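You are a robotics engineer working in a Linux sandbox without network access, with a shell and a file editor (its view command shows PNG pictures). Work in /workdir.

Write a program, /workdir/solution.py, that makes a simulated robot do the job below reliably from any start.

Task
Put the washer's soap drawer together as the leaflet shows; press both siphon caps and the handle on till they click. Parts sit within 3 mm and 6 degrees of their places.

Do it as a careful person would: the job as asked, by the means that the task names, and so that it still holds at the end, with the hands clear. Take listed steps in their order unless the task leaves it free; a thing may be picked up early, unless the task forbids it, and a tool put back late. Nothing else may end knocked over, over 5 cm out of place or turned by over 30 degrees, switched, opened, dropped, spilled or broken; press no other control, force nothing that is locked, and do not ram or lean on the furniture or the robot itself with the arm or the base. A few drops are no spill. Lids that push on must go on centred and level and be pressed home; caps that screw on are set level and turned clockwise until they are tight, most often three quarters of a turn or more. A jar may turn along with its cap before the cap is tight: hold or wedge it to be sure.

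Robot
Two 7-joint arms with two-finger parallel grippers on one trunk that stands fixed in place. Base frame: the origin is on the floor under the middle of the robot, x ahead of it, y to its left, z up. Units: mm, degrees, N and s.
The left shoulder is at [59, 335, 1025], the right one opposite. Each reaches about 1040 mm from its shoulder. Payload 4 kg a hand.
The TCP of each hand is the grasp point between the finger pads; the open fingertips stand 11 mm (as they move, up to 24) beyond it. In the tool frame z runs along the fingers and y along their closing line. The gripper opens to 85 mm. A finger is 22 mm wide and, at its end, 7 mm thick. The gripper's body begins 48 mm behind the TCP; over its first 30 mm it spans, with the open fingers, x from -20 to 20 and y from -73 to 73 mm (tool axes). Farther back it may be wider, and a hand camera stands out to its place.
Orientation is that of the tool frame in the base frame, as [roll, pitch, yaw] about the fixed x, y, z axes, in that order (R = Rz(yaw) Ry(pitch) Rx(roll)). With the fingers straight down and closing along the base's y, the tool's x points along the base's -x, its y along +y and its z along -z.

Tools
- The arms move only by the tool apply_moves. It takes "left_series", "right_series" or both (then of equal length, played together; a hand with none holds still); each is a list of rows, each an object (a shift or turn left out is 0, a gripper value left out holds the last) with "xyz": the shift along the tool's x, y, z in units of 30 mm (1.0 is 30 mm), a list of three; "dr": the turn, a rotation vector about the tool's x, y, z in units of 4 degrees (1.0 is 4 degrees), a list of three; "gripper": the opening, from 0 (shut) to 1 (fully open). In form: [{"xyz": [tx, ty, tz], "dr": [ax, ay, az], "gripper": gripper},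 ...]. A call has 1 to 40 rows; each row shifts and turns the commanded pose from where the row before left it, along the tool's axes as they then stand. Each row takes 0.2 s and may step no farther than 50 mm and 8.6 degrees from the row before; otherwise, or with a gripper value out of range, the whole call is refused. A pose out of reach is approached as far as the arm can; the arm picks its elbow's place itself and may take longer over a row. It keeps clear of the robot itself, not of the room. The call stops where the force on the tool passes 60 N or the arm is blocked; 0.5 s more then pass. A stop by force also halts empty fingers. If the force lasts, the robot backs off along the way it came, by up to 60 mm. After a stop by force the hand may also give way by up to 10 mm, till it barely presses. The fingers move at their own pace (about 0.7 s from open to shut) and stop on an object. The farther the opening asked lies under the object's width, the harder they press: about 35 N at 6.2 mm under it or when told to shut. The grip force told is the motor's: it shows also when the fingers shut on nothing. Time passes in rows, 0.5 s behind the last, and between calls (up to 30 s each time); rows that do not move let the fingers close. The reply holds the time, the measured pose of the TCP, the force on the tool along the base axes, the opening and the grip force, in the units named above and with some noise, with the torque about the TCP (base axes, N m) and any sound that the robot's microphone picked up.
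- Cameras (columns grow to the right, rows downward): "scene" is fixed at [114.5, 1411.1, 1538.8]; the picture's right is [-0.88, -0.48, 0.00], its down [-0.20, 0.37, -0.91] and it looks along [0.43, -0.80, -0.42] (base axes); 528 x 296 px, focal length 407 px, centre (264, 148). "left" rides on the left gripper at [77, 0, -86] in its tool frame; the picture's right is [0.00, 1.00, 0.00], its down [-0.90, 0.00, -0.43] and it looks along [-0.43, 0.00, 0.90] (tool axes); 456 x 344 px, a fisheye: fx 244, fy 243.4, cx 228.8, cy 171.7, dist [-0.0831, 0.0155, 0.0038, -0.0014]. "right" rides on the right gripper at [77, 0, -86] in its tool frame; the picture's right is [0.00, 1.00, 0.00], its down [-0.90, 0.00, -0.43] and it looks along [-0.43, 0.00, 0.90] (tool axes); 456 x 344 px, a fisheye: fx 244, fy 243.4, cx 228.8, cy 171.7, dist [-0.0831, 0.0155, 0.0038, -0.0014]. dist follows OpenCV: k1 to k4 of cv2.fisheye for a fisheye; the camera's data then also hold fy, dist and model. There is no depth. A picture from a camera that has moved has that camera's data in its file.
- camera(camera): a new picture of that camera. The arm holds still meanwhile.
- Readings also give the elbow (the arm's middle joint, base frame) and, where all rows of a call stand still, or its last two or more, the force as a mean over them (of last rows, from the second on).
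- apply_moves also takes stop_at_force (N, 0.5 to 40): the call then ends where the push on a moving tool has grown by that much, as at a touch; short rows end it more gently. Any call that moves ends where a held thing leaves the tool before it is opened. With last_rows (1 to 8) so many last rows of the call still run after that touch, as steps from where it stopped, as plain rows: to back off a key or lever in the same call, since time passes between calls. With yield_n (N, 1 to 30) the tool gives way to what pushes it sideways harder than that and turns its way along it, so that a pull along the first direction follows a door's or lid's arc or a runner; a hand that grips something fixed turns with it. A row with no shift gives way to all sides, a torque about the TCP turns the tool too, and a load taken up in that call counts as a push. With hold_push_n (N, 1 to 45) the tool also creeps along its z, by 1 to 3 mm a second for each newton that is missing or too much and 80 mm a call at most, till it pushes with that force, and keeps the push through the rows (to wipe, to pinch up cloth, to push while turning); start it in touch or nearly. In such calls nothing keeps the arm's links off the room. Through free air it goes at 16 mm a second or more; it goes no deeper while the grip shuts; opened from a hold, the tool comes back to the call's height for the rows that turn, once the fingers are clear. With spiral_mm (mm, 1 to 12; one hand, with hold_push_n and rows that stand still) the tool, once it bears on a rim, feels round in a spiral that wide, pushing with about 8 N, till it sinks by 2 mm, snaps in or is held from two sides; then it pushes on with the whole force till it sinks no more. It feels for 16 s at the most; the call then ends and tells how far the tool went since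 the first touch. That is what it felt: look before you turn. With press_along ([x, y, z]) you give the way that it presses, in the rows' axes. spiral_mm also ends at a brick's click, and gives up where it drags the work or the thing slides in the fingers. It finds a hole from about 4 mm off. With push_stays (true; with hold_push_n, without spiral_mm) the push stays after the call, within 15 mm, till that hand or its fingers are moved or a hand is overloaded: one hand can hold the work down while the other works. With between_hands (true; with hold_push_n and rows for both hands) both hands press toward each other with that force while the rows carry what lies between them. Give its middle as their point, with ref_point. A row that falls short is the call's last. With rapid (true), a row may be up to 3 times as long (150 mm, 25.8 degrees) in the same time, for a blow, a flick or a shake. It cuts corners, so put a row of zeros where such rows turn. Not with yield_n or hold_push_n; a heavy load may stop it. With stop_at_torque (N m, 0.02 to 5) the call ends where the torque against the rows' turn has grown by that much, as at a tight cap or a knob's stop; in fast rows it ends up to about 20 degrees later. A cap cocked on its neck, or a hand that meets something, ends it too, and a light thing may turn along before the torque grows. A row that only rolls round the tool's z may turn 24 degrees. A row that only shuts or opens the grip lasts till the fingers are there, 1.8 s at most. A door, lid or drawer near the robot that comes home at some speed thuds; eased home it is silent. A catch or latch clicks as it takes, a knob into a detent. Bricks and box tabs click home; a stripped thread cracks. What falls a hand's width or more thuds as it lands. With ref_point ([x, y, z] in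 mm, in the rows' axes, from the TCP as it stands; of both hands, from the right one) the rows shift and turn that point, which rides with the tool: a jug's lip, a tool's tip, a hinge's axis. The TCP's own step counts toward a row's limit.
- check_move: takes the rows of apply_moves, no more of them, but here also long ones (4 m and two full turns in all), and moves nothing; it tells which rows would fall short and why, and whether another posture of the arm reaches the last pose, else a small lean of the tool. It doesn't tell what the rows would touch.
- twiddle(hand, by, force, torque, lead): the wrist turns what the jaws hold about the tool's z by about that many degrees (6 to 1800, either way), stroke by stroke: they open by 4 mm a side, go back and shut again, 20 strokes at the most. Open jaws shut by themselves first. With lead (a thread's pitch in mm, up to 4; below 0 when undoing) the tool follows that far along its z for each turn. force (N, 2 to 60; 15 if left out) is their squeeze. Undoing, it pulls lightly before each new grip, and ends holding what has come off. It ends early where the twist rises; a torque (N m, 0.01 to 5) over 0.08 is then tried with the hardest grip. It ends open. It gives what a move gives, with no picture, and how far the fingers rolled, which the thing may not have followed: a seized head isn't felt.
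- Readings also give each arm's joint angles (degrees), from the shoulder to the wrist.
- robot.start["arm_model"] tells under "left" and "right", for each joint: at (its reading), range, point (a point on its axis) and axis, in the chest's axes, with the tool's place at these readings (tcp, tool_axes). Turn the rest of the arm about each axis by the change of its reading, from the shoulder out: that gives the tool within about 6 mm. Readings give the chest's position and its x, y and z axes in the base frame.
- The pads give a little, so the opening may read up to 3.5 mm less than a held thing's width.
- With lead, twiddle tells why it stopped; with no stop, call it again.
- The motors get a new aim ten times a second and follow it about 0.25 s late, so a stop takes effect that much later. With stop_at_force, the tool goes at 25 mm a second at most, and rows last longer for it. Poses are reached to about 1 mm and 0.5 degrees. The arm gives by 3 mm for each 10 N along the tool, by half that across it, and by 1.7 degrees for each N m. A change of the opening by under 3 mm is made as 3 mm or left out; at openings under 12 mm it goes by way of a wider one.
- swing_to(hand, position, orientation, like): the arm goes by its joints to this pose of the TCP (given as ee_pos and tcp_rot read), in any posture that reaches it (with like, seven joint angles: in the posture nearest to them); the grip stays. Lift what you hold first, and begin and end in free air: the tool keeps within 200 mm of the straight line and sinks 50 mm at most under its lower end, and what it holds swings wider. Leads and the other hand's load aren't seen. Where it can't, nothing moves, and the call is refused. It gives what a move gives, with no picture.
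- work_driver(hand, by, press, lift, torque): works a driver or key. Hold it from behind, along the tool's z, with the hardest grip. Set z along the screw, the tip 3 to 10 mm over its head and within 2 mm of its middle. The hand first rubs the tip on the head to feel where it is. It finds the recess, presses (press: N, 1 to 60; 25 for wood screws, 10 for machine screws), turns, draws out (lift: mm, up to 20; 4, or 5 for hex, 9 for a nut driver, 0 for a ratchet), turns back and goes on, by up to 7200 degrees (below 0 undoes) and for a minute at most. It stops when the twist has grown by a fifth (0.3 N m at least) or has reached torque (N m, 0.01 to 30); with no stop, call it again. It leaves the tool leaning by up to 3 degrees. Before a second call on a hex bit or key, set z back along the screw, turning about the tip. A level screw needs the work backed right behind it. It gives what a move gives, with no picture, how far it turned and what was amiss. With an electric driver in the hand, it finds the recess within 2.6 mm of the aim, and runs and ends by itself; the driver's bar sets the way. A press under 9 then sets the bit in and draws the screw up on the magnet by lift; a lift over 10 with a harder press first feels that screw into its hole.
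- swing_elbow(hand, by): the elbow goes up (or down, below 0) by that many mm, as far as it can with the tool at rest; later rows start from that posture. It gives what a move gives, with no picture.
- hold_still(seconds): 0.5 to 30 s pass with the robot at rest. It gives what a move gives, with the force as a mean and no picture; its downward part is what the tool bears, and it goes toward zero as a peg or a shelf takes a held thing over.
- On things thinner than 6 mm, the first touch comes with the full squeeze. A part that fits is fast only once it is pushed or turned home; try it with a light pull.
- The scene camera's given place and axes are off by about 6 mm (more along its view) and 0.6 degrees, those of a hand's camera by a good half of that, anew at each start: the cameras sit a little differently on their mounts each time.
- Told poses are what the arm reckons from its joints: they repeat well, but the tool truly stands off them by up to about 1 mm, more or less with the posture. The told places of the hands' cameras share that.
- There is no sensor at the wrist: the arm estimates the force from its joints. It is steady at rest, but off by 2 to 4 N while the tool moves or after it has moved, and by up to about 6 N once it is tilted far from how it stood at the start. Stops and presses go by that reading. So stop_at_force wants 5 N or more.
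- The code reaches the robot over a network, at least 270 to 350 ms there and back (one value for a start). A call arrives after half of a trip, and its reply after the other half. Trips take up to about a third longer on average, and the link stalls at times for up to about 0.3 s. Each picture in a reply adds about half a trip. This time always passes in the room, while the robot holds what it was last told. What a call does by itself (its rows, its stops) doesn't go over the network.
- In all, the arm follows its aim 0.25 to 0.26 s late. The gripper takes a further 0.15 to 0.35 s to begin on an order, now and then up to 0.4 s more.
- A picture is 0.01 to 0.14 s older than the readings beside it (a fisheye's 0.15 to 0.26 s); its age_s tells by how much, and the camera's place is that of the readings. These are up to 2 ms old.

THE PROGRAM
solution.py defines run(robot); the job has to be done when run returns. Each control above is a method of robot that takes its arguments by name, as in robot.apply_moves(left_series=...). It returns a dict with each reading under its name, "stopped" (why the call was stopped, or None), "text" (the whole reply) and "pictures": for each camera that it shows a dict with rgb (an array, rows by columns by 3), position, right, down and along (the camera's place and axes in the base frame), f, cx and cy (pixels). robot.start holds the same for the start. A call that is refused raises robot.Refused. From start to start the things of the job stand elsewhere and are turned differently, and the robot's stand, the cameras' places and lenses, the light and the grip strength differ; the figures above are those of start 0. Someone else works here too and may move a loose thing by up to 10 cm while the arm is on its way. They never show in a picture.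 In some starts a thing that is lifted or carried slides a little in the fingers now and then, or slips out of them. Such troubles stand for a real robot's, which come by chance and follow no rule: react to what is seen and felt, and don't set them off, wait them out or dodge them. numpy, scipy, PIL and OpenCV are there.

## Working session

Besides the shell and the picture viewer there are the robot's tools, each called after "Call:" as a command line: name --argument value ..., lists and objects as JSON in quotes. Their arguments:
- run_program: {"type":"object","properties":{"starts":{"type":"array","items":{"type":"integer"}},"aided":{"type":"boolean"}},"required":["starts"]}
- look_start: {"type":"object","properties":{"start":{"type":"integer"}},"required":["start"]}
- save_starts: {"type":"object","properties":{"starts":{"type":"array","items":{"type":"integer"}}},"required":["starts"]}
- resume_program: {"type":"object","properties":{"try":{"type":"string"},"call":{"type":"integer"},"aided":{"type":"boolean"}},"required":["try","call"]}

Start 0 reads:
time_s: 0.0
left_ee_pos: [420.0, 187.9, 1102.9]
left_tcp_rot: [180.0, 0.0, 180.0]
left_force: [0.0, 0.0, 0.0]
left_wrist_torque: [0.0, 0.0, 0.0]
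left_opening: 85.3
left_grasp_force: 0.1
left_joint angles: [-10.0, 13.8, -40.8, 83.7, 9.0, 85.8, 149.3]
left_elbow: [153.9, 354.0, 1434.1]
right_ee_pos: [419.1, -189.0, 1085.9]
right_tcp_rot: [179.9, 0.1, -180.0]
right_force: [0.0, 0.0, 0.0]
right_wrist_torque: [0.0, 0.0, 0.0]
right_opening: 85.3
right_grasp_force: 0.0
right_joint angles: [-22.8, 18.9, -61.0, 86.5, 16.6, 84.2, 141.5]
right_elbow: [176.9, -389.0, 1425.2]
chest position: [0.0, -0.0, 1024.8]
chest axes: [[1.0, 0.0, 0.0], [0.0, 1.0, 0.0], [0.0, 0.0, 1.0]]
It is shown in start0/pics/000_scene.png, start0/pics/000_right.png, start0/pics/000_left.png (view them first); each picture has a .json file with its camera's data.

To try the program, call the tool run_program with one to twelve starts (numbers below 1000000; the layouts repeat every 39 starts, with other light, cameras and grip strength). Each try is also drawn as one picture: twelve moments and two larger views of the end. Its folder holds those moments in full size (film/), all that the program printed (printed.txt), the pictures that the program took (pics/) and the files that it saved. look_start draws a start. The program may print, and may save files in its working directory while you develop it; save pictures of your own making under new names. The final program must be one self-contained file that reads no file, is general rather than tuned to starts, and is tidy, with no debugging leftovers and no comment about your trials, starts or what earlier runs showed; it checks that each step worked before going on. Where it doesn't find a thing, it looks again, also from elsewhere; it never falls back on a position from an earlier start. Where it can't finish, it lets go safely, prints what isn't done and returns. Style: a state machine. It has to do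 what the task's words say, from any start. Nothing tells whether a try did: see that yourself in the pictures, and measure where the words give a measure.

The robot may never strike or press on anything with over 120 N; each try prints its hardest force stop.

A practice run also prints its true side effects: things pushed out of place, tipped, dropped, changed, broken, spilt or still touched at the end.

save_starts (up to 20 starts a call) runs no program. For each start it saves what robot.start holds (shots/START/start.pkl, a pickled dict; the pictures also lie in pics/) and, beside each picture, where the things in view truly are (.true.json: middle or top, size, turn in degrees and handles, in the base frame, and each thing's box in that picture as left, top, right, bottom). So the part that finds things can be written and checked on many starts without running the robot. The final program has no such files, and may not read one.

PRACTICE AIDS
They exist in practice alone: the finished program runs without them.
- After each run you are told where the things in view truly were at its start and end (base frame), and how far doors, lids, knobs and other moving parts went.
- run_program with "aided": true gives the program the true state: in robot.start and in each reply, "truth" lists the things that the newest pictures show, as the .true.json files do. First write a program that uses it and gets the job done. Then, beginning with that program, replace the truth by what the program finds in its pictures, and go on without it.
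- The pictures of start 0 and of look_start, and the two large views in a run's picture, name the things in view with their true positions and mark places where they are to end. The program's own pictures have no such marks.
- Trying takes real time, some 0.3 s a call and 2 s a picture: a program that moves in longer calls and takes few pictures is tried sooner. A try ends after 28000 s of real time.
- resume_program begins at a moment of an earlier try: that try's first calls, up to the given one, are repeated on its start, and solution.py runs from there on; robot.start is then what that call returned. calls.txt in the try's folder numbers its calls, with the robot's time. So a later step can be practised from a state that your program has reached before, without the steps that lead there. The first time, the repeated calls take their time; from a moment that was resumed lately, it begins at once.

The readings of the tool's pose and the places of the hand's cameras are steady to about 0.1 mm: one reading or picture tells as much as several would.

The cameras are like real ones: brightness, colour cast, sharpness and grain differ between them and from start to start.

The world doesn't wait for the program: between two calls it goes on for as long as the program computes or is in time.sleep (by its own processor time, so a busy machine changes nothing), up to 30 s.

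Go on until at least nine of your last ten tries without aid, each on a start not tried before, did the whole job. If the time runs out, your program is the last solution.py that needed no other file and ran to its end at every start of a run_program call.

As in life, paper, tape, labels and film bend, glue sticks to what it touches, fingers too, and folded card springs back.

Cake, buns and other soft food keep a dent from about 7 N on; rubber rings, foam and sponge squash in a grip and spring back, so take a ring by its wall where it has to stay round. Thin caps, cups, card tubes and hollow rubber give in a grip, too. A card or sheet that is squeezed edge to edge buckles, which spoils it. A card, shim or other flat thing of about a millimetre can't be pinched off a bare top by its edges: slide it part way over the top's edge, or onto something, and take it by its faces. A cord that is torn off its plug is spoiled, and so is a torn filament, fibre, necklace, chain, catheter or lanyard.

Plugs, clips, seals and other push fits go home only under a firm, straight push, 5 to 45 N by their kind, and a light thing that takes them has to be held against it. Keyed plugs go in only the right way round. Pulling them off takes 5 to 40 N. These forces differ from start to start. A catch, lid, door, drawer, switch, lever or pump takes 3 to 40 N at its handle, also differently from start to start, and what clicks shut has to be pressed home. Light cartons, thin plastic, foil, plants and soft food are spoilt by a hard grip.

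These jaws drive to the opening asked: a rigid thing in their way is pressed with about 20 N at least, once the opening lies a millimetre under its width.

```bash
cd /workdir; ls -laR . | head -50; for f in start0/pics/*.json; do echo $f; cat $f; echo; done; nproc; free -g; python3 -c "import numpy, scipy, cv2, PIL; print(numpy.__version__, scipy.__version__, cv2.__version__, PIL.__version__)"; python3 --version
```

```text
.:
total 16
drwxr-xr-x  4 agent agent 4096 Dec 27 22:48 .
drwxr-xr-x 22 root  root  4096 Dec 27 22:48 ..
drwxr-xr-x  2 agent agent 4096 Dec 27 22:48 pics
drwxr-xr-x  3 agent agent 4096 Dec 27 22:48 start0

./pics:
total 8
drwxr-xr-x 2 agent agent 4096 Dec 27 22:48 .
drwxr-xr-x 4 agent agent 4096 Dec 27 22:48 ..

./start0:
total 12
drwxr-xr-x 3 agent agent 4096 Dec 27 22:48 .
drwxr-xr-x 4 agent agent 4096 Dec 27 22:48 ..
drwxr-xr-x 2 agent agent 4096 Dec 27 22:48 pics

./start0/pics:
total 748
drwxr-xr-x 2 agent agent   4096 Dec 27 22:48 .
drwxr-xr-x 3 agent agent   4096 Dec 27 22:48 ..
-rw-r--r-- 1 agent agent    272 Jan  1  1970 000_left.json
-rw-r--r-- 1 agent agent 219705 Jan  1  1970 000_left.png
-rw-r--r-- 1 agent agent    271 Jan  1  1970 000_right.json
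-rw-r--r-- 1 agent agent 254120 Jan  1  1970 000_right.png
-rw-r--r-- 1 agent agent    197 Jan  1  1970 000_scene.json
-rw-r--r-- 1 agent agent 266064 Jan  1  1970 000_scene.png
start0/pics/000_left.json
{"position": [343.4, 186.8, 1188.4], "right": [0.0013, 1.0, -0.0009], "down": [0.9016, -0.0008, 0.4328], "along": [0.4328, -0.0013, -0.9016], "f": 244.0, "cx": 228.8, "cy": 171.7, "fy": 243.4, "dist": [-0.0831, 0.0155, 0.0038, -0.0014], "model": "fisheye", "age_s": 0.226}
start0/pics/000_right.json
{"position": [341.9, -190.0, 1173.1], "right": [0.002, 1.0, 0.0001], "down": [0.9012, -0.0019, 0.4334], "along": [0.4334, -0.0009, -0.9012], "f": 244.0, "cx": 228.8, "cy": 171.7, "fy": 243.4, "dist": [-0.0831, 0.0155, 0.0038, -0.0014], "model": "fisheye", "age_s": 0.202}
start0/pics/000_scene.json
{"position": [114.5, 1411.1, 1538.8], "right": [-0.8781, -0.4784, 0.0], "down": [-0.2025, 0.3718, -0.906], "along": [0.4334, -0.7956, -0.4234], "f": 406.6, "cx": 264.0, "cy": 148.0, "age_s": 0.021}
2
               total        used        free      shared  buff/cache   available
Mem:               3           0           3           0           0           3
Swap:              0           0           0
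2.3.5 1.16.1 4.12.0 12.3.0
Python 3.13.15
```

View /workdir/start0/pics/000_scene.png

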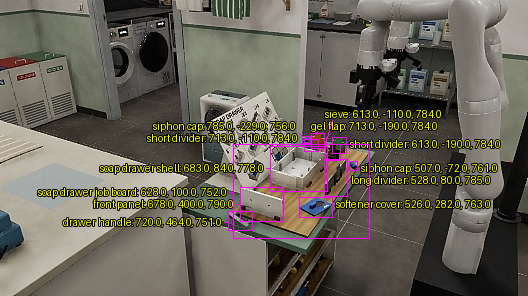

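View /workdir/start0/pics/000_right.png

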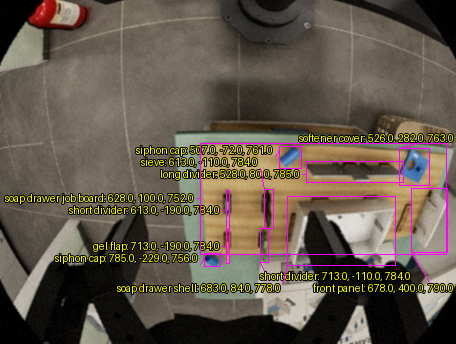

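View /workdir/start0/pics/000_left.png

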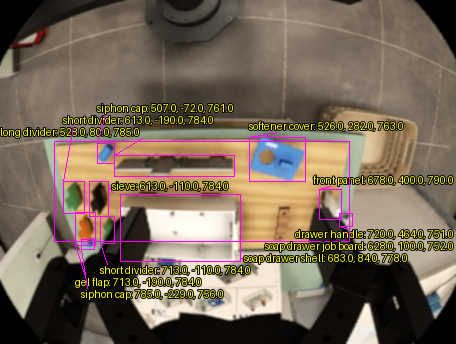

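Call:
save_starts --starts '[0,1,2,3,4,5,6,7,8,9,10,11,12,13,14,15,16,17,18,19]'

```text
shots/0: start.pkl, pics/000_scene.true.json, pics/000_right.true.json, pics/000_left.true.json
shots/1: start.pkl, pics/000_scene.true.json, pics/000_right.true.json, pics/000_left.true.json
shots/2: start.pkl, pics/000_scene.true.json, pics/000_right.true.json, pics/000_left.true.json
shots/3: start.pkl, pics/000_scene.true.json, pics/000_right.true.json, pics/000_left.true.json
shots/4: start.pkl, pics/000_scene.true.json, pics/000_right.true.json, pics/000_left.true.json
shots/5: start.pkl, pics/000_scene.true.json, pics/000_right.true.json, pics/000_left.true.json
shots/6: start.pkl, pics/000_scene.true.json, pics/000_right.true.json, pics/000_left.true.json
shots/7: start.pkl, pics/000_scene.true.json, pics/000_right.true.json, pics/000_left.true.json
shots/8: start.pkl, pics/000_scene.true.json, pics/000_right.true.json, pics/000_left.true.json
shots/9: start.pkl, pics/000_scene.true.json, pics/000_right.true.json, pics/000_left.true.json
shots/10: start.pkl, pics/000_scene.true.json, pics/000_right.true.json, pics/000_left.true.json
shots/11: start.pkl, pics/000_scene.true.json, pics/000_right.true.json, pics/000_left.true.json
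shots/12: start.pkl, pics/000_scene.true.json, pics/000_right.true.json, pics/000_left.true.json
shots/13: start.pkl, pics/000_scene.true.json, pics/000_right.true.json, pics/000_left.true.json
shots/14: start.pkl, pics/000_scene.true.json, pics/000_right.true.json, pics/000_left.true.json
shots/15: start.pkl, pics/000_scene.true.json, pics/000_right.true.json, pics/000_left.true.json
shots/16: start.pkl, pics/000_scene.true.json, pics/000_right.true.json, pics/000_left.true.json
shots/17: start.pkl, pics/000_scene.true.json, pics/000_right.true.json, pics/000_left.true.json
shots/18: start.pkl, pics/000_scene.true.json, pics/000_right.true.json, pics/000_left.true.json
shots/19: start.pkl, pics/000_scene.true.json, pics/000_right.true.json, pics/000_left.true.json
```

Call:
save_starts --starts '[20,21,22,23,24,25,26,27,28]'

```text
shots/20: start.pkl, pics/000_scene.true.json, pics/000_right.true.json, pics/000_left.true.json
shots/21: start.pkl, pics/000_scene.true.json, pics/000_right.true.json, pics/000_left.true.json
shots/22: start.pkl, pics/000_scene.true.json, pics/000_right.true.json, pics/000_left.true.json
shots/23: start.pkl, pics/000_scene.true.json, pics/000_right.true.json, pics/000_left.true.json
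shots/24: start.pkl, pics/000_scene.true.json, pics/000_right.true.json, pics/000_left.true.json
shots/25: start.pkl, pics/000_scene.true.json, pics/000_right.true.json, pics/000_left.true.json
shots/26: start.pkl, pics/000_scene.true.json, pics/000_right.true.json, pics/000_left.true.json
shots/27: start.pkl, pics/000_scene.true.json, pics/000_right.true.json, pics/000_left.true.json
shots/28: start.pkl, pics/000_scene.true.json, pics/000_right.true.json, pics/000_left.true.json
```

```bash
cd /workdir; ls -R shots/0; cat shots/0/pics/000_left.true.json; echo; cat shots/0/pics/000_scene.true.json; python3 -c "
import pickle
s=pickle.load(open('shots/0/start.pkl','rb'))
for k,v in s.items():
    if k!='pictures': print(k,':',v)
for k,v in s['pictures'].items(): print(k,{a:(b if a!='rgb' else b.shape) for a,b in v.items()})
"
```

```text
shots/0:
pics
start.pkl

shots/0/pics:
000_left.json
000_left.png
000_left.true.json
000_right.json
000_right.png
000_right.true.json
000_scene.json
000_scene.png
000_scene.true.json
{"time_s": 0.0, "things": [{"name": "long divider", "centre": [528.0, 80.0, 785.0], "size": [231.0, 16.0, 70.0], "yaw": -90.0, "tilt": 0, "foot_top_z": [750.0, 820.0], "box": [114, 155, 234, 176]}, {"name": "short divider", "centre": [713.0, -110.0, 784.0], "size": [4.0, 63.0, 68.0], "yaw": -90.0, "tilt": 0, "foot_top_z": [750.0, 818.0], "box": [100, 216, 114, 243]}, {"name": "gel flap", "centre": [713.0, -190.0, 784.0], "size": [4.0, 63.0, 68.0], "yaw": -90.0, "tilt": 0, "foot_top_z": [750.0, 818.0], "box": [75, 212, 95, 245]}, {"name": "sieve", "centre": [613.0, -110.0, 784.0], "size": [4.0, 63.0, 68.0], "yaw": -90.0, "tilt": 0, "foot_top_z": [750.0, 818.0], "box": [89, 181, 108, 216]}, {"name": "short divider", "centre": [613.0, -190.0, 784.0], "size": [4.0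, 63.0, 68.0], "yaw": -90.0, "tilt": 0, "foot_top_z": [750.0, 818.0], "box": [63, 181, 84, 213]}, {"name": "softener cover", "centre": [526.0, 282.0, 763.0], "size": [94.0, 70.0, 26.0], "yaw": -107.0, "tilt": 0, "foot_top_z": [750.0, 776.0], "box": [249, 137, 305, 181]}, {"name": "front panel", "centre": [678.0, 400.0, 790.0], "size": [160.0, 80.0, 16.0], "yaw": 180.0, "tilt": 90, "foot_top_z": [750.0, 830.0], "box": [319, 189, 341, 219]}, {"name": "siphon cap", "centre": [507.0, -72.0, 761.0], "size": [22.0, 22.0, 38.0], "yaw": 44.0, "tilt": 90, "foot_top_z": [748.0, 774.0], "box": [97, 143, 114, 163]}, {"name": "siphon cap", "centre": [785.0, -229.0, 756.0], "size": [22.0, 22.0, 38.0], "yaw": -40.0, "tilt": 108, "foot_top_z": [735.0, 776.0], "box": [81, 239, 94, 249]}, {"name": "drawer handle", "centre": [720.0, 464.0, 751.0], "size": [100.0, 16.0, 35.0], "yaw": 160.0, "tilt": 100, "foot_top_z": [740.0, 762.0], "box": [339, 213, 352, 226]}, {"name": "soap drawer job board", "centre": [628.0, 100.0, 752.0], "size": [680.0, 280.0, 24.0], "yaw": -90.0, "tilt": 0, "foot_top_z": [740.0, 764.0], "box": [54, 141, 349, 241]}, {"name": "soap drawer shell", "centre": [683.0, 84.0, 778.0], "size": [248.0, 140.0, 56.0], "yaw": -90.0, "tilt": 0, "foot_top_z": [750.0, 806.0], "box": [120, 194, 240, 261]}]}
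{"time_s": 0.0, "things": [{"name": "long divider", "centre": [528.0, 80.0, 785.0], "size": [231.0, 16.0, 70.0], "yaw": -90.0, "tilt": 0, "foot_top_z": [750.0, 820.0], "box": [324, 159, 347, 196]}, {"name": "short divider", "centre": [713.0, -110.0, 784.0], "size": [4.0, 63.0, 68.0], "yaw": -90.0, "tilt": 0, "foot_top_z": [750.0, 818.0], "box": [304, 139, 318, 151]}, {"name": "gel flap", "centre": [713.0, -190.0, 784.0], "size": [4.0, 63.0, 68.0], "yaw": -90.0, "tilt": 0, "foot_top_z": [750.0, 818.0], "box": [311, 133, 324, 148]}, {"name": "sieve", "centre": [613.0, -110.0, 784.0], "size": [4.0, 63.0, 68.0], "yaw": -90.0, "tilt": 0, "foot_top_z": [750.0, 818.0], "box": [325, 144, 340, 160]}, {"name": "short divider", "centre": [613.0, -190.0, 784.0], "size": [4.0, 63.0, 68.0], "yaw": -90.0, "tilt": 0, "foot_top_z": [750.0, 818.0], "box": [332, 137, 346, 153]}, {"name": "softener cover", "centre": [526.0, 282.0, 763.0], "size": [94.0, 70.0, 26.0], "yaw": -107.0, "tilt": 0, "foot_top_z": [750.0, 776.0], "box": [299, 197, 332, 217]}, {"name": "front panel", "centre": [678.0, 400.0, 790.0], "size": [160.0, 80.0, 16.0], "yaw": 180.0, "tilt": 90, "foot_top_z": [750.0, 830.0], "box": [240, 187, 283, 221]}, {"name": "siphon cap", "centre": [507.0, -72.0, 761.0], "size": [22.0, 22.0, 38.0], "yaw": 44.0, "tilt": 90, "foot_top_z": [748.0, 774.0], "box": [349, 161, 357, 170]}, {"name": "siphon cap", "centre": [785.0, -229.0, 756.0], "size": [22.0, 22.0, 38.0], "yaw": -40.0, "tilt": 108, "foot_top_z": [735.0, 776.0], "box": [302, 136, 310, 143]}, {"name": "drawer handle", "centre": [720.0, 464.0, 751.0], "size": [100.0, 16.0, 35.0], "yaw": 160.0, "tilt": 100, "foot_top_z": [740.0, 762.0], "box": [228, 211, 252, 230]}, {"name": "soap drawer job board", "centre": [628.0, 100.0, 752.0],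 "size": [680.0, 280.0, 24.0], "yaw": -90.0, "tilt": 0, "foot_top_z": [740.0, 764.0], "box": [233, 144, 369, 238]}, {"name": "soap drawer shell", "centre": [683.0, 84.0, 778.0], "size": [248.0, 140.0, 56.0], "yaw": -90.0, "tilt": 0, "foot_top_z": [750.0, 806.0], "box": [270, 146, 327, 191]}]}stopped : None
text : time_s: 0.0
left_ee_pos: [420.0, 187.9, 1102.9]
left_tcp_rot: [180.0, 0.0, 180.0]
left_force: [0.0, 0.0, 0.0]
left_wrist_torque: [0.0, 0.0, 0.0]
left_opening: 85.3
left_grasp_force: 0.1
left_joint angles: [-10.0, 13.8, -40.8, 83.7, 9.0, 85.8, 149.3]
left_elbow: [153.9, 354.0, 1434.1]
right_ee_pos: [419.1, -189.0, 1085.9]
right_tcp_rot: [179.9, 0.1, -180.0]
right_force: [0.0, 0.0, 0.0]
right_wrist_torque: [0.0, 0.0, 0.0]
right_opening: 85.3
right_grasp_force: 0.0
right_joint angles: [-22.8, 18.9, -61.0, 86.5, 16.6, 84.2, 141.5]
right_elbow: [176.9, -389.0, 1425.2]
chest position: [0.0, -0.0, 1024.8]
chest axes: [[1.0, 0.0, 0.0], [0.0, 1.0, 0.0], [0.0, 0.0, 1.0]]
time_s : 0.0
left_ee_pos : [420.0, 187.9, 1102.9]
left_tcp_rot : [180.0, 0.0, 180.0]
left_force : [0.0, 0.0, 0.0]
left_wrist_torque : [0.0, 0.0, 0.0]
left_opening : 85.3
left_grasp_force : 0.1
left_joint angles : [-10.0, 13.8, -40.8, 83.7, 9.0, 85.8, 149.3]
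left_elbow : [153.9, 354.0, 1434.1]
right_ee_pos : [419.1, -189.0, 1085.9]
right_tcp_rot : [179.9, 0.1, -180.0]
right_force : [0.0, 0.0, 0.0]
right_wrist_torque : [0.0, 0.0, 0.0]
right_opening : 85.3
right_grasp_force : 0.0
right_joint angles : [-22.8, 18.9, -61.0, 86.5, 16.6, 84.2, 141.5]
right_elbow : [176.9, -389.0, 1425.2]
chest position : [0.0, -0.0, 1024.8]
chest axes : [[1.0, 0.0, 0.0], [0.0, 1.0, 0.0], [0.0, 0.0, 1.0]]
arm_model : {'left': {'at': [-10.0, 13.79, -40.82, 83.75, 9.0, 85.75, 149.29], 'range': [[-175.0, 175.0], [-126.0, 126.0], [-175.0, 175.0], [2.0, 145.0], [-175.0, 175.0], [-117.0, 117.0], [-175.0, 175.0]], 'point': [[60.0, 330.0, -128.4], [59.1, 335.3, 0.0], [107.4, 350.3, 204.3], [153.6, 353.5, 409.6], [329.2, 242.1, 395.3], [420.0, 188.0, 387.5], [420.0, 187.9, 220.0]], 'axis': [[0.0, 0.0, -1.0], [-0.1736, 0.9848, 0.0], [0.2348, 0.0414, 0.9712], [0.4939, 0.8555, -0.1558], [0.8578, -0.5086, -0.0735], [0.51, 0.8602, 0.0002], [0.0005, -0.0001, -1.0]], 'slides': [False, False, False, False, False, False, False], 'tcp': [420.1, 187.9, 78.0], 'tool_axes': [[-1.0, -0.0007, -0.0005], [-0.0007, 1.0, -0.0001], [0.0005, -0.0001, -1.0]]}, 'right': {'at': [-22.85, 18.91, -60.99, 86.47, 16.55, 84.24, 141.54], 'range': [[-175.0, 175.0], [-126.0, 126.0], [-175.0, 175.0], [2.0, 145.0], [-175.0, 175.0], [-117.0, 117.0], [-175.0, 175.0]], 'point': [[60.0, -330.0, -128.4], [57.9, -335.0, 0.0], [118.3, -367.3, 199.0], [177.5, -388.9, 399.9], [336.2, -255.0, 381.1], [418.7, -189.3, 370.6], [418.8, -189.0, 203.2]], 'axis': [[0.0, 0.0, 1.0], [0.3882, 0.9216, 0.0], [-0.2987, 0.1258, -0.946], [-0.5741, 0.7681, 0.2834], [-0.7793, -0.6189, 0.0987], [-0.6219, 0.7831, -0.0001], [-0.0014, -0.001, 1.0]], 'slides': [False, False, False, False, False, False, False], 'tcp': [419.0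, -188.9, 61.1], 'tool_axes': [[-1.0, 0.0001, -0.0014], [0.0001, 1.0, 0.001], [0.0014, 0.001, -1.0]]}}
scene {'position': array([ 114.5, 1411.1, 1538.8]), 'right': array([-0.8781, -0.4784,  0.    ]), 'down': array([-0.2025,  0.3718, -0.906 ]), 'along': array([ 0.4334, -0.7956, -0.4234]), 'f': 406.6, 'cx': 264.0, 'cy': 148.0, 'age_s': 0.021, 'rgb': (296, 528, 3)}
right {'position': array([ 341.9, -190. , 1173.1]), 'right': array([2.e-03, 1.e+00, 1.e-04]), 'down': array([ 0.9012, -0.0019,  0.4334]), 'along': array([ 4.334e-01, -9.000e-04, -9.012e-01]), 'f': 244.0, 'cx': 228.8, 'cy': 171.7, 'fy': 243.4, 'dist': array([-0.0831,  0.0155,  0.0038, -0.0014]), 'model': 'fisheye', 'age_s': 0.202, 'rgb': (344, 456, 3)}
left {'position': array([ 343.4,  186.8, 1188.4]), 'right': array([ 1.3e-03,  1.0e+00, -9.0e-04]), 'down': array([ 9.016e-01, -8.000e-04,  4.328e-01]), 'along': array([ 0.4328, -0.0013, -0.9016]), 'f': 244.0, 'cx': 228.8, 'cy': 171.7, 'fy': 243.4, 'dist': array([-0.0831,  0.0155,  0.0038, -0.0014]), 'model': 'fisheye', 'age_s': 0.226, 'rgb': (344, 456, 3)}
```

```bash
cd /workdir; mkdir -p tmp; cat > tools_view.py <<'EOF'
import cv2, numpy as np, pickle, sys
def up(a,s): return cv2.resize(a,None,fx=s,fy=s,interpolation=cv2.INTER_CUBIC)
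EOF
python3 -c "
import cv2
a=cv2.imread('shots/0/pics/000_scene.png'); cv2.imwrite('tmp/a.png',cv2.resize(a[80:260,180:420],None,fx=5,fy=5,interpolation=cv2.INTER_CUBIC))
a=cv2.imread('shots/0/pics/000_left.png'); cv2.imwrite('tmp/b.png',cv2.resize(a,None,fx=3,fy=3,interpolation=cv2.INTER_CUBIC))
a=cv2.imread('shots/0/pics/000_right.png'); cv2.imwrite('tmp/c.png',cv2.resize(a,None,fx=3,fy=3,interpolation=cv2.INTER_CUBIC))
"
python3 - <<'EOF'
import json,glob
for s in range(29):
    T={}
    for c in ['scene','left','right']:
        for t in json.load(open(f'/workdir/shots/{s}/pics/000_{c}.true.json'))['things']:
            T[(t['name'],tuple(t['centre']))]=t
    print('---',s)
    for k in sorted(T):
        t=T[k]; print('  ',t['name'],t['centre'],t['size'],t['yaw'],t['tilt'],t['foot_top_z'], {a:b for a,b in t.items() if a not in ('name','centre','size','yaw','tilt','foot_top_z','box')} or '')
    if s==7: break
EOF
```

```text
--- 0
   drawer handle [720.0, 464.0, 751.0] [100.0, 16.0, 35.0] 160.0 100 [740.0, 762.0] 
   front panel [678.0, 400.0, 790.0] [160.0, 80.0, 16.0] 180.0 90 [750.0, 830.0] 
   gel flap [713.0, -190.0, 784.0] [4.0, 63.0, 68.0] -90.0 0 [750.0, 818.0] 
   long divider [528.0, 80.0, 785.0] [231.0, 16.0, 70.0] -90.0 0 [750.0, 820.0] 
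   short divider [613.0, -190.0, 784.0] [4.0, 63.0, 68.0] -90.0 0 [750.0, 818.0] 
   short divider [713.0, -110.0, 784.0] [4.0, 63.0, 68.0] -90.0 0 [750.0, 818.0] 
   sieve [613.0, -110.0, 784.0] [4.0, 63.0, 68.0] -90.0 0 [750.0, 818.0] 
   siphon cap [507.0, -72.0, 761.0] [22.0, 22.0, 38.0] 44.0 90 [748.0, 774.0] 
   siphon cap [785.0, -229.0, 756.0] [22.0, 22.0, 38.0] -40.0 108 [735.0, 776.0] 
   soap drawer job board [628.0, 100.0, 752.0] [680.0, 280.0, 24.0] -90.0 0 [740.0, 764.0] 
   soap drawer shell [683.0, 84.0, 778.0] [248.0, 140.0, 56.0] -90.0 0 [750.0, 806.0] 
   softener cover [526.0, 282.0, 763.0] [94.0, 70.0, 26.0] -107.0 0 [750.0, 776.0] 
--- 1
   drawer handle [737.0, 159.0, 758.0] [100.0, 16.0, 35.0] 94.0 90 [750.0, 766.0] 
   front panel [678.0, 250.0, 790.0] [160.0, 80.0, 16.0] 180.0 90 [750.0, 830.0] 
   gel flap [713.0, -340.0, 784.0] [4.0, 63.0, 68.0] -90.0 0 [750.0, 818.0] 
   long divider [528.0, -70.0, 785.0] [231.0, 16.0, 70.0] -90.0 0 [750.0, 820.0] 
   short divider [613.0, -340.0, 784.0] [4.0, 63.0, 68.0] -90.0 0 [750.0, 818.0] 
   short divider [713.0, -260.0, 784.0] [4.0, 63.0, 68.0] -90.0 0 [750.0, 818.0] 
   sieve [613.0, -260.0, 784.0] [4.0, 63.0, 68.0] -90.0 0 [750.0, 818.0] 
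   siphon cap [568.0, 19.0, 761.0] [22.0, 22.0, 38.0] -14.0 90 [750.0, 772.0] 
   siphon cap [636.0, -417.0, 751.0] [22.0, 22.0, 38.0] 21.0 90 [740.0, 762.0] 
   soap drawer job board [628.0, -50.0, 752.0] [680.0, 280.0, 24.0] -90.0 0 [740.0, 764.0] 
   soap drawer shell [683.0, -66.0, 778.0] [248.0, 140.0, 56.0] -90.0 0 [750.0, 806.0] 
   softener cover [543.0, 149.0, 763.0] [94.0, 70.0, 26.0] -144.0 0 [750.0, 776.0] 
--- 2
   drawer handle [729.0, 304.0, 753.0] [100.0, 16.0, 35.0] -13.0 70 [735.0, 771.0] 
   front panel [678.0, 250.0, 790.0] [160.0, 80.0, 16.0] 180.0 90 [750.0, 830.0] 
   gel flap [713.0, -340.0, 784.0] [4.0, 63.0, 68.0] -90.0 0 [750.0, 818.0] 
   long divider [528.0, -70.0, 785.0] [231.0, 16.0, 70.0] -90.0 0 [750.0, 820.0] 
   short divider [613.0, -340.0, 784.0] [4.0, 63.0, 68.0] -90.0 0 [750.0, 818.0] 
   short divider [713.0, -260.0, 784.0] [4.0, 63.0, 68.0] -90.0 0 [750.0, 818.0] 
   sieve [613.0, -260.0, 784.0] [4.0, 63.0, 68.0] -90.0 0 [750.0, 818.0] 
   siphon cap [498.0, -422.0, 751.0] [22.0, 22.0, 38.0] -52.0 90 [740.0, 762.0] 
   siphon cap [560.0, -289.0, 761.0] [22.0, 22.0, 38.0] -13.0 90 [750.0, 772.0] 
   soap drawer job board [628.0, -50.0, 752.0] [680.0, 280.0, 24.0] -90.0 0 [740.0, 764.0] 
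   soap drawer leaflet [885.0, -50.0, 873.0] [420.0, 193.0, 265.0] -90.0 0 [740.0, 1005.0] 
   soap drawer shell [683.0, -66.0, 778.0] [248.0, 140.0, 56.0] -90.0 0 [750.0, 806.0] 
   softener cover [533.0, 176.0, 763.0] [94.0, 70.0, 26.0] -90.0 0 [750.0, 776.0] 
--- 3
   drawer handle [528.0, 344.0, 757.0] [100.0, 16.0, 35.0] -167.0 109 [740.0, 774.0] 
   front panel [678.0, 300.0, 790.0] [160.0, 80.0, 16.0] 180.0 90 [750.0, 830.0] 
   gel flap [713.0, -290.0, 784.0] [4.0, 63.0, 68.0] -90.0 0 [750.0, 818.0] 
   long divider [528.0, -20.0, 785.0] [231.0, 16.0, 70.0] -90.0 0 [750.0, 820.0] 
   short divider [613.0, -290.0, 784.0] [4.0, 63.0, 68.0] -90.0 0 [750.0, 818.0] 
   short divider [713.0, -210.0, 784.0] [4.0, 63.0, 68.0] -90.0 0 [750.0, 818.0] 
   sieve [613.0, -210.0, 784.0] [4.0, 63.0, 68.0] -90.0 0 [750.0, 818.0] 
   siphon cap [619.0, -360.0, 751.0] [22.0, 22.0, 38.0] 2.0 90 [740.0, 762.0] 
   siphon cap [673.0, -242.0, 761.0] [22.0, 22.0, 38.0] -2.0 90 [750.0, 772.0] 
   soap drawer job board [628.0, 0.0, 752.0] [680.0, 280.0, 24.0] -90.0 0 [740.0, 764.0] 
   soap drawer shell [683.0, -16.0, 778.0] [248.0, 140.0, 56.0] -90.0 0 [750.0, 806.0] 
   softener cover [539.0, 190.0, 763.0] [94.0, 70.0, 26.0] 68.0 0 [750.0, 776.0] 
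--- 4
   drawer handle [498.0, 278.0, 758.0] [100.0, 16.0, 35.0] -91.0 90 [750.0, 766.0] 
   front panel [578.0, 350.0, 790.0] [160.0, 80.0, 16.0] 180.0 90 [750.0, 830.0] 
   gel flap [613.0, -240.0, 784.0] [4.0, 63.0, 68.0] -90.0 0 [750.0, 818.0] 
   long divider [428.0, 30.0, 785.0] [231.0, 16.0, 70.0] -90.0 0 [750.0, 820.0] 
   short divider [513.0, -240.0, 784.0] [4.0, 63.0, 68.0] -90.0 0 [750.0, 818.0] 
   short divider [613.0, -160.0, 784.0] [4.0, 63.0, 68.0] -90.0 0 [750.0, 818.0] 
   sieve [513.0, -160.0, 784.0] [4.0, 63.0, 68.0] -90.0 0 [750.0, 818.0] 
   siphon cap [468.0, -314.0, 751.0] [22.0, 22.0, 38.0] -104.0 90 [740.0, 762.0] 
   siphon cap [477.0, 9.0, 761.0] [22.0, 22.0, 38.0] 36.0 90 [750.0, 772.0] 
   soap drawer job board [528.0, 50.0, 752.0] [680.0, 280.0, 24.0] -90.0 0 [740.0, 764.0] 
   soap drawer leaflet [785.0, 50.0, 873.0] [420.0, 193.0, 265.0] -90.0 0 [740.0, 1005.0] 
   soap drawer shell [583.0, 34.0, 778.0] [248.0, 140.0, 56.0] -90.0 0 [750.0, 806.0] 
   softener cover [433.0, 276.0, 763.0] [94.0, 70.0, 26.0] -90.0 0 [750.0, 776.0] 
--- 5
   drawer handle [541.0, 199.0, 758.0] [100.0, 16.0, 35.0] -9.0 90 [750.0, 766.0] 
   front panel [528.0, 350.0, 790.0] [160.0, 80.0, 16.0] 180.0 90 [750.0, 830.0] 
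   gel flap [563.0, -240.0, 784.0] [4.0, 63.0, 68.0] -90.0 0 [750.0, 818.0] 
   long divider [378.0, 30.0, 785.0] [231.0, 16.0, 70.0] -90.0 0 [750.0, 820.0] 
   short divider [463.0, -240.0, 784.0] [4.0, 63.0, 68.0] -90.0 0 [750.0, 818.0] 
   short divider [563.0, -160.0, 784.0] [4.0, 63.0, 68.0] -90.0 0 [750.0, 818.0] 
   sieve [463.0, -160.0, 784.0] [4.0, 63.0, 68.0] -90.0 0 [750.0, 818.0] 
   siphon cap [524.0, -312.0, 751.0] [22.0, 22.0, 38.0] 167.0 90 [740.0, 762.0] 
   siphon cap [640.0, -275.0, 751.0] [22.0, 22.0, 38.0] -68.0 89 [739.0, 762.0] 
   soap drawer job board [478.0, 50.0, 752.0] [680.0, 280.0, 24.0] -90.0 0 [740.0, 764.0] 
   soap drawer leaflet [738.0, 51.0, 873.0] [420.0, 193.0, 265.0] -90.0 0 [740.0, 1005.0] 
   soap drawer shell [533.0, 34.0, 778.0] [248.0, 140.0, 56.0] -90.0 0 [750.0, 806.0] 
   softener cover [377.0, 238.0, 763.0] [94.0, 70.0, 26.0] 22.0 0 [750.0, 776.0] 
--- 6
   drawer handle [605.0, 343.0, 758.0] [100.0, 16.0, 35.0] 5.0 90 [750.0, 766.0] 
   front panel [578.0, 400.0, 790.0] [160.0, 80.0, 16.0] 180.0 90 [750.0, 830.0] 
   gel flap [613.0, -190.0, 784.0] [4.0, 63.0, 68.0] -90.0 0 [750.0, 818.0] 
   long divider [428.0, 80.0, 785.0] [231.0, 16.0, 70.0] -90.0 0 [750.0, 820.0] 
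   short divider [513.0, -190.0, 784.0] [4.0, 63.0, 68.0] -90.0 0 [750.0, 818.0] 
   short divider [613.0, -110.0, 784.0] [4.0, 63.0, 68.0] -90.0 0 [750.0, 818.0] 
   sieve [513.0, -110.0, 784.0] [4.0, 63.0, 68.0] -90.0 0 [750.0, 818.0] 
   siphon cap [419.0, -226.0, 761.0] [22.0, 22.0, 38.0] 10.0 90 [748.0, 774.0] 
   siphon cap [529.0, -260.0, 751.0] [22.0, 22.0, 38.0] 160.0 90 [740.0, 762.0] 
   soap drawer job board [528.0, 100.0, 752.0] [680.0, 280.0, 24.0] -90.0 0 [740.0, 764.0] 
   soap drawer leaflet [785.0, 100.0, 873.0] [420.0, 193.0, 265.0] -90.0 0 [740.0, 1005.0] 
   soap drawer shell [583.0, 84.0, 778.0] [248.0, 140.0, 56.0] -90.0 0 [750.0, 806.0] 
   softener cover [458.0, 280.0, 763.0] [94.0, 70.0, 26.0] 90.0 0 [750.0, 776.0] 
--- 7
   drawer handle [525.0, -64.0, 758.0] [100.0, 16.0, 35.0] -101.0 90 [750.0, 766.0] 
   front panel [628.0, 250.0, 790.0] [160.0, 80.0, 16.0] 180.0 90 [750.0, 830.0] 
   gel flap [663.0, -340.0, 784.0] [4.0, 63.0, 68.0] -90.0 0 [750.0, 818.0] 
   long divider [478.0, -70.0, 785.0] [231.0, 16.0, 70.0] -90.0 0 [750.0, 820.0] 
   short divider [563.0, -340.0, 784.0] [4.0, 63.0, 68.0] -90.0 0 [750.0, 818.0] 
   short divider [663.0, -260.0, 784.0] [4.0, 63.0, 68.0] -90.0 0 [750.0, 818.0] 
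   sieve [563.0, -260.0, 784.0] [4.0, 63.0, 68.0] -90.0 0 [750.0, 818.0] 
   siphon cap [599.0, -420.0, 751.0] [22.0, 22.0, 38.0] -110.0 90 [740.0, 762.0] 
   siphon cap [691.0, -413.0, 751.0] [22.0, 22.0, 38.0] -9.0 90 [740.0, 762.0] 
   soap drawer job board [578.0, -50.0, 752.0] [680.0, 280.0, 24.0] -90.0 0 [740.0, 764.0] 
   soap drawer leaflet [837.0, -71.0, 873.0] [420.0, 193.0, 265.0] -92.0 0 [740.0, 1005.0] 
   soap drawer shell [633.0, -66.0, 778.0] [248.0, 140.0, 56.0] -90.0 0 [750.0, 806.0] 
   softener cover [521.0, 134.0, 763.0] [94.0, 70.0, 26.0] 103.0 0 [750.0, 776.0] 
```

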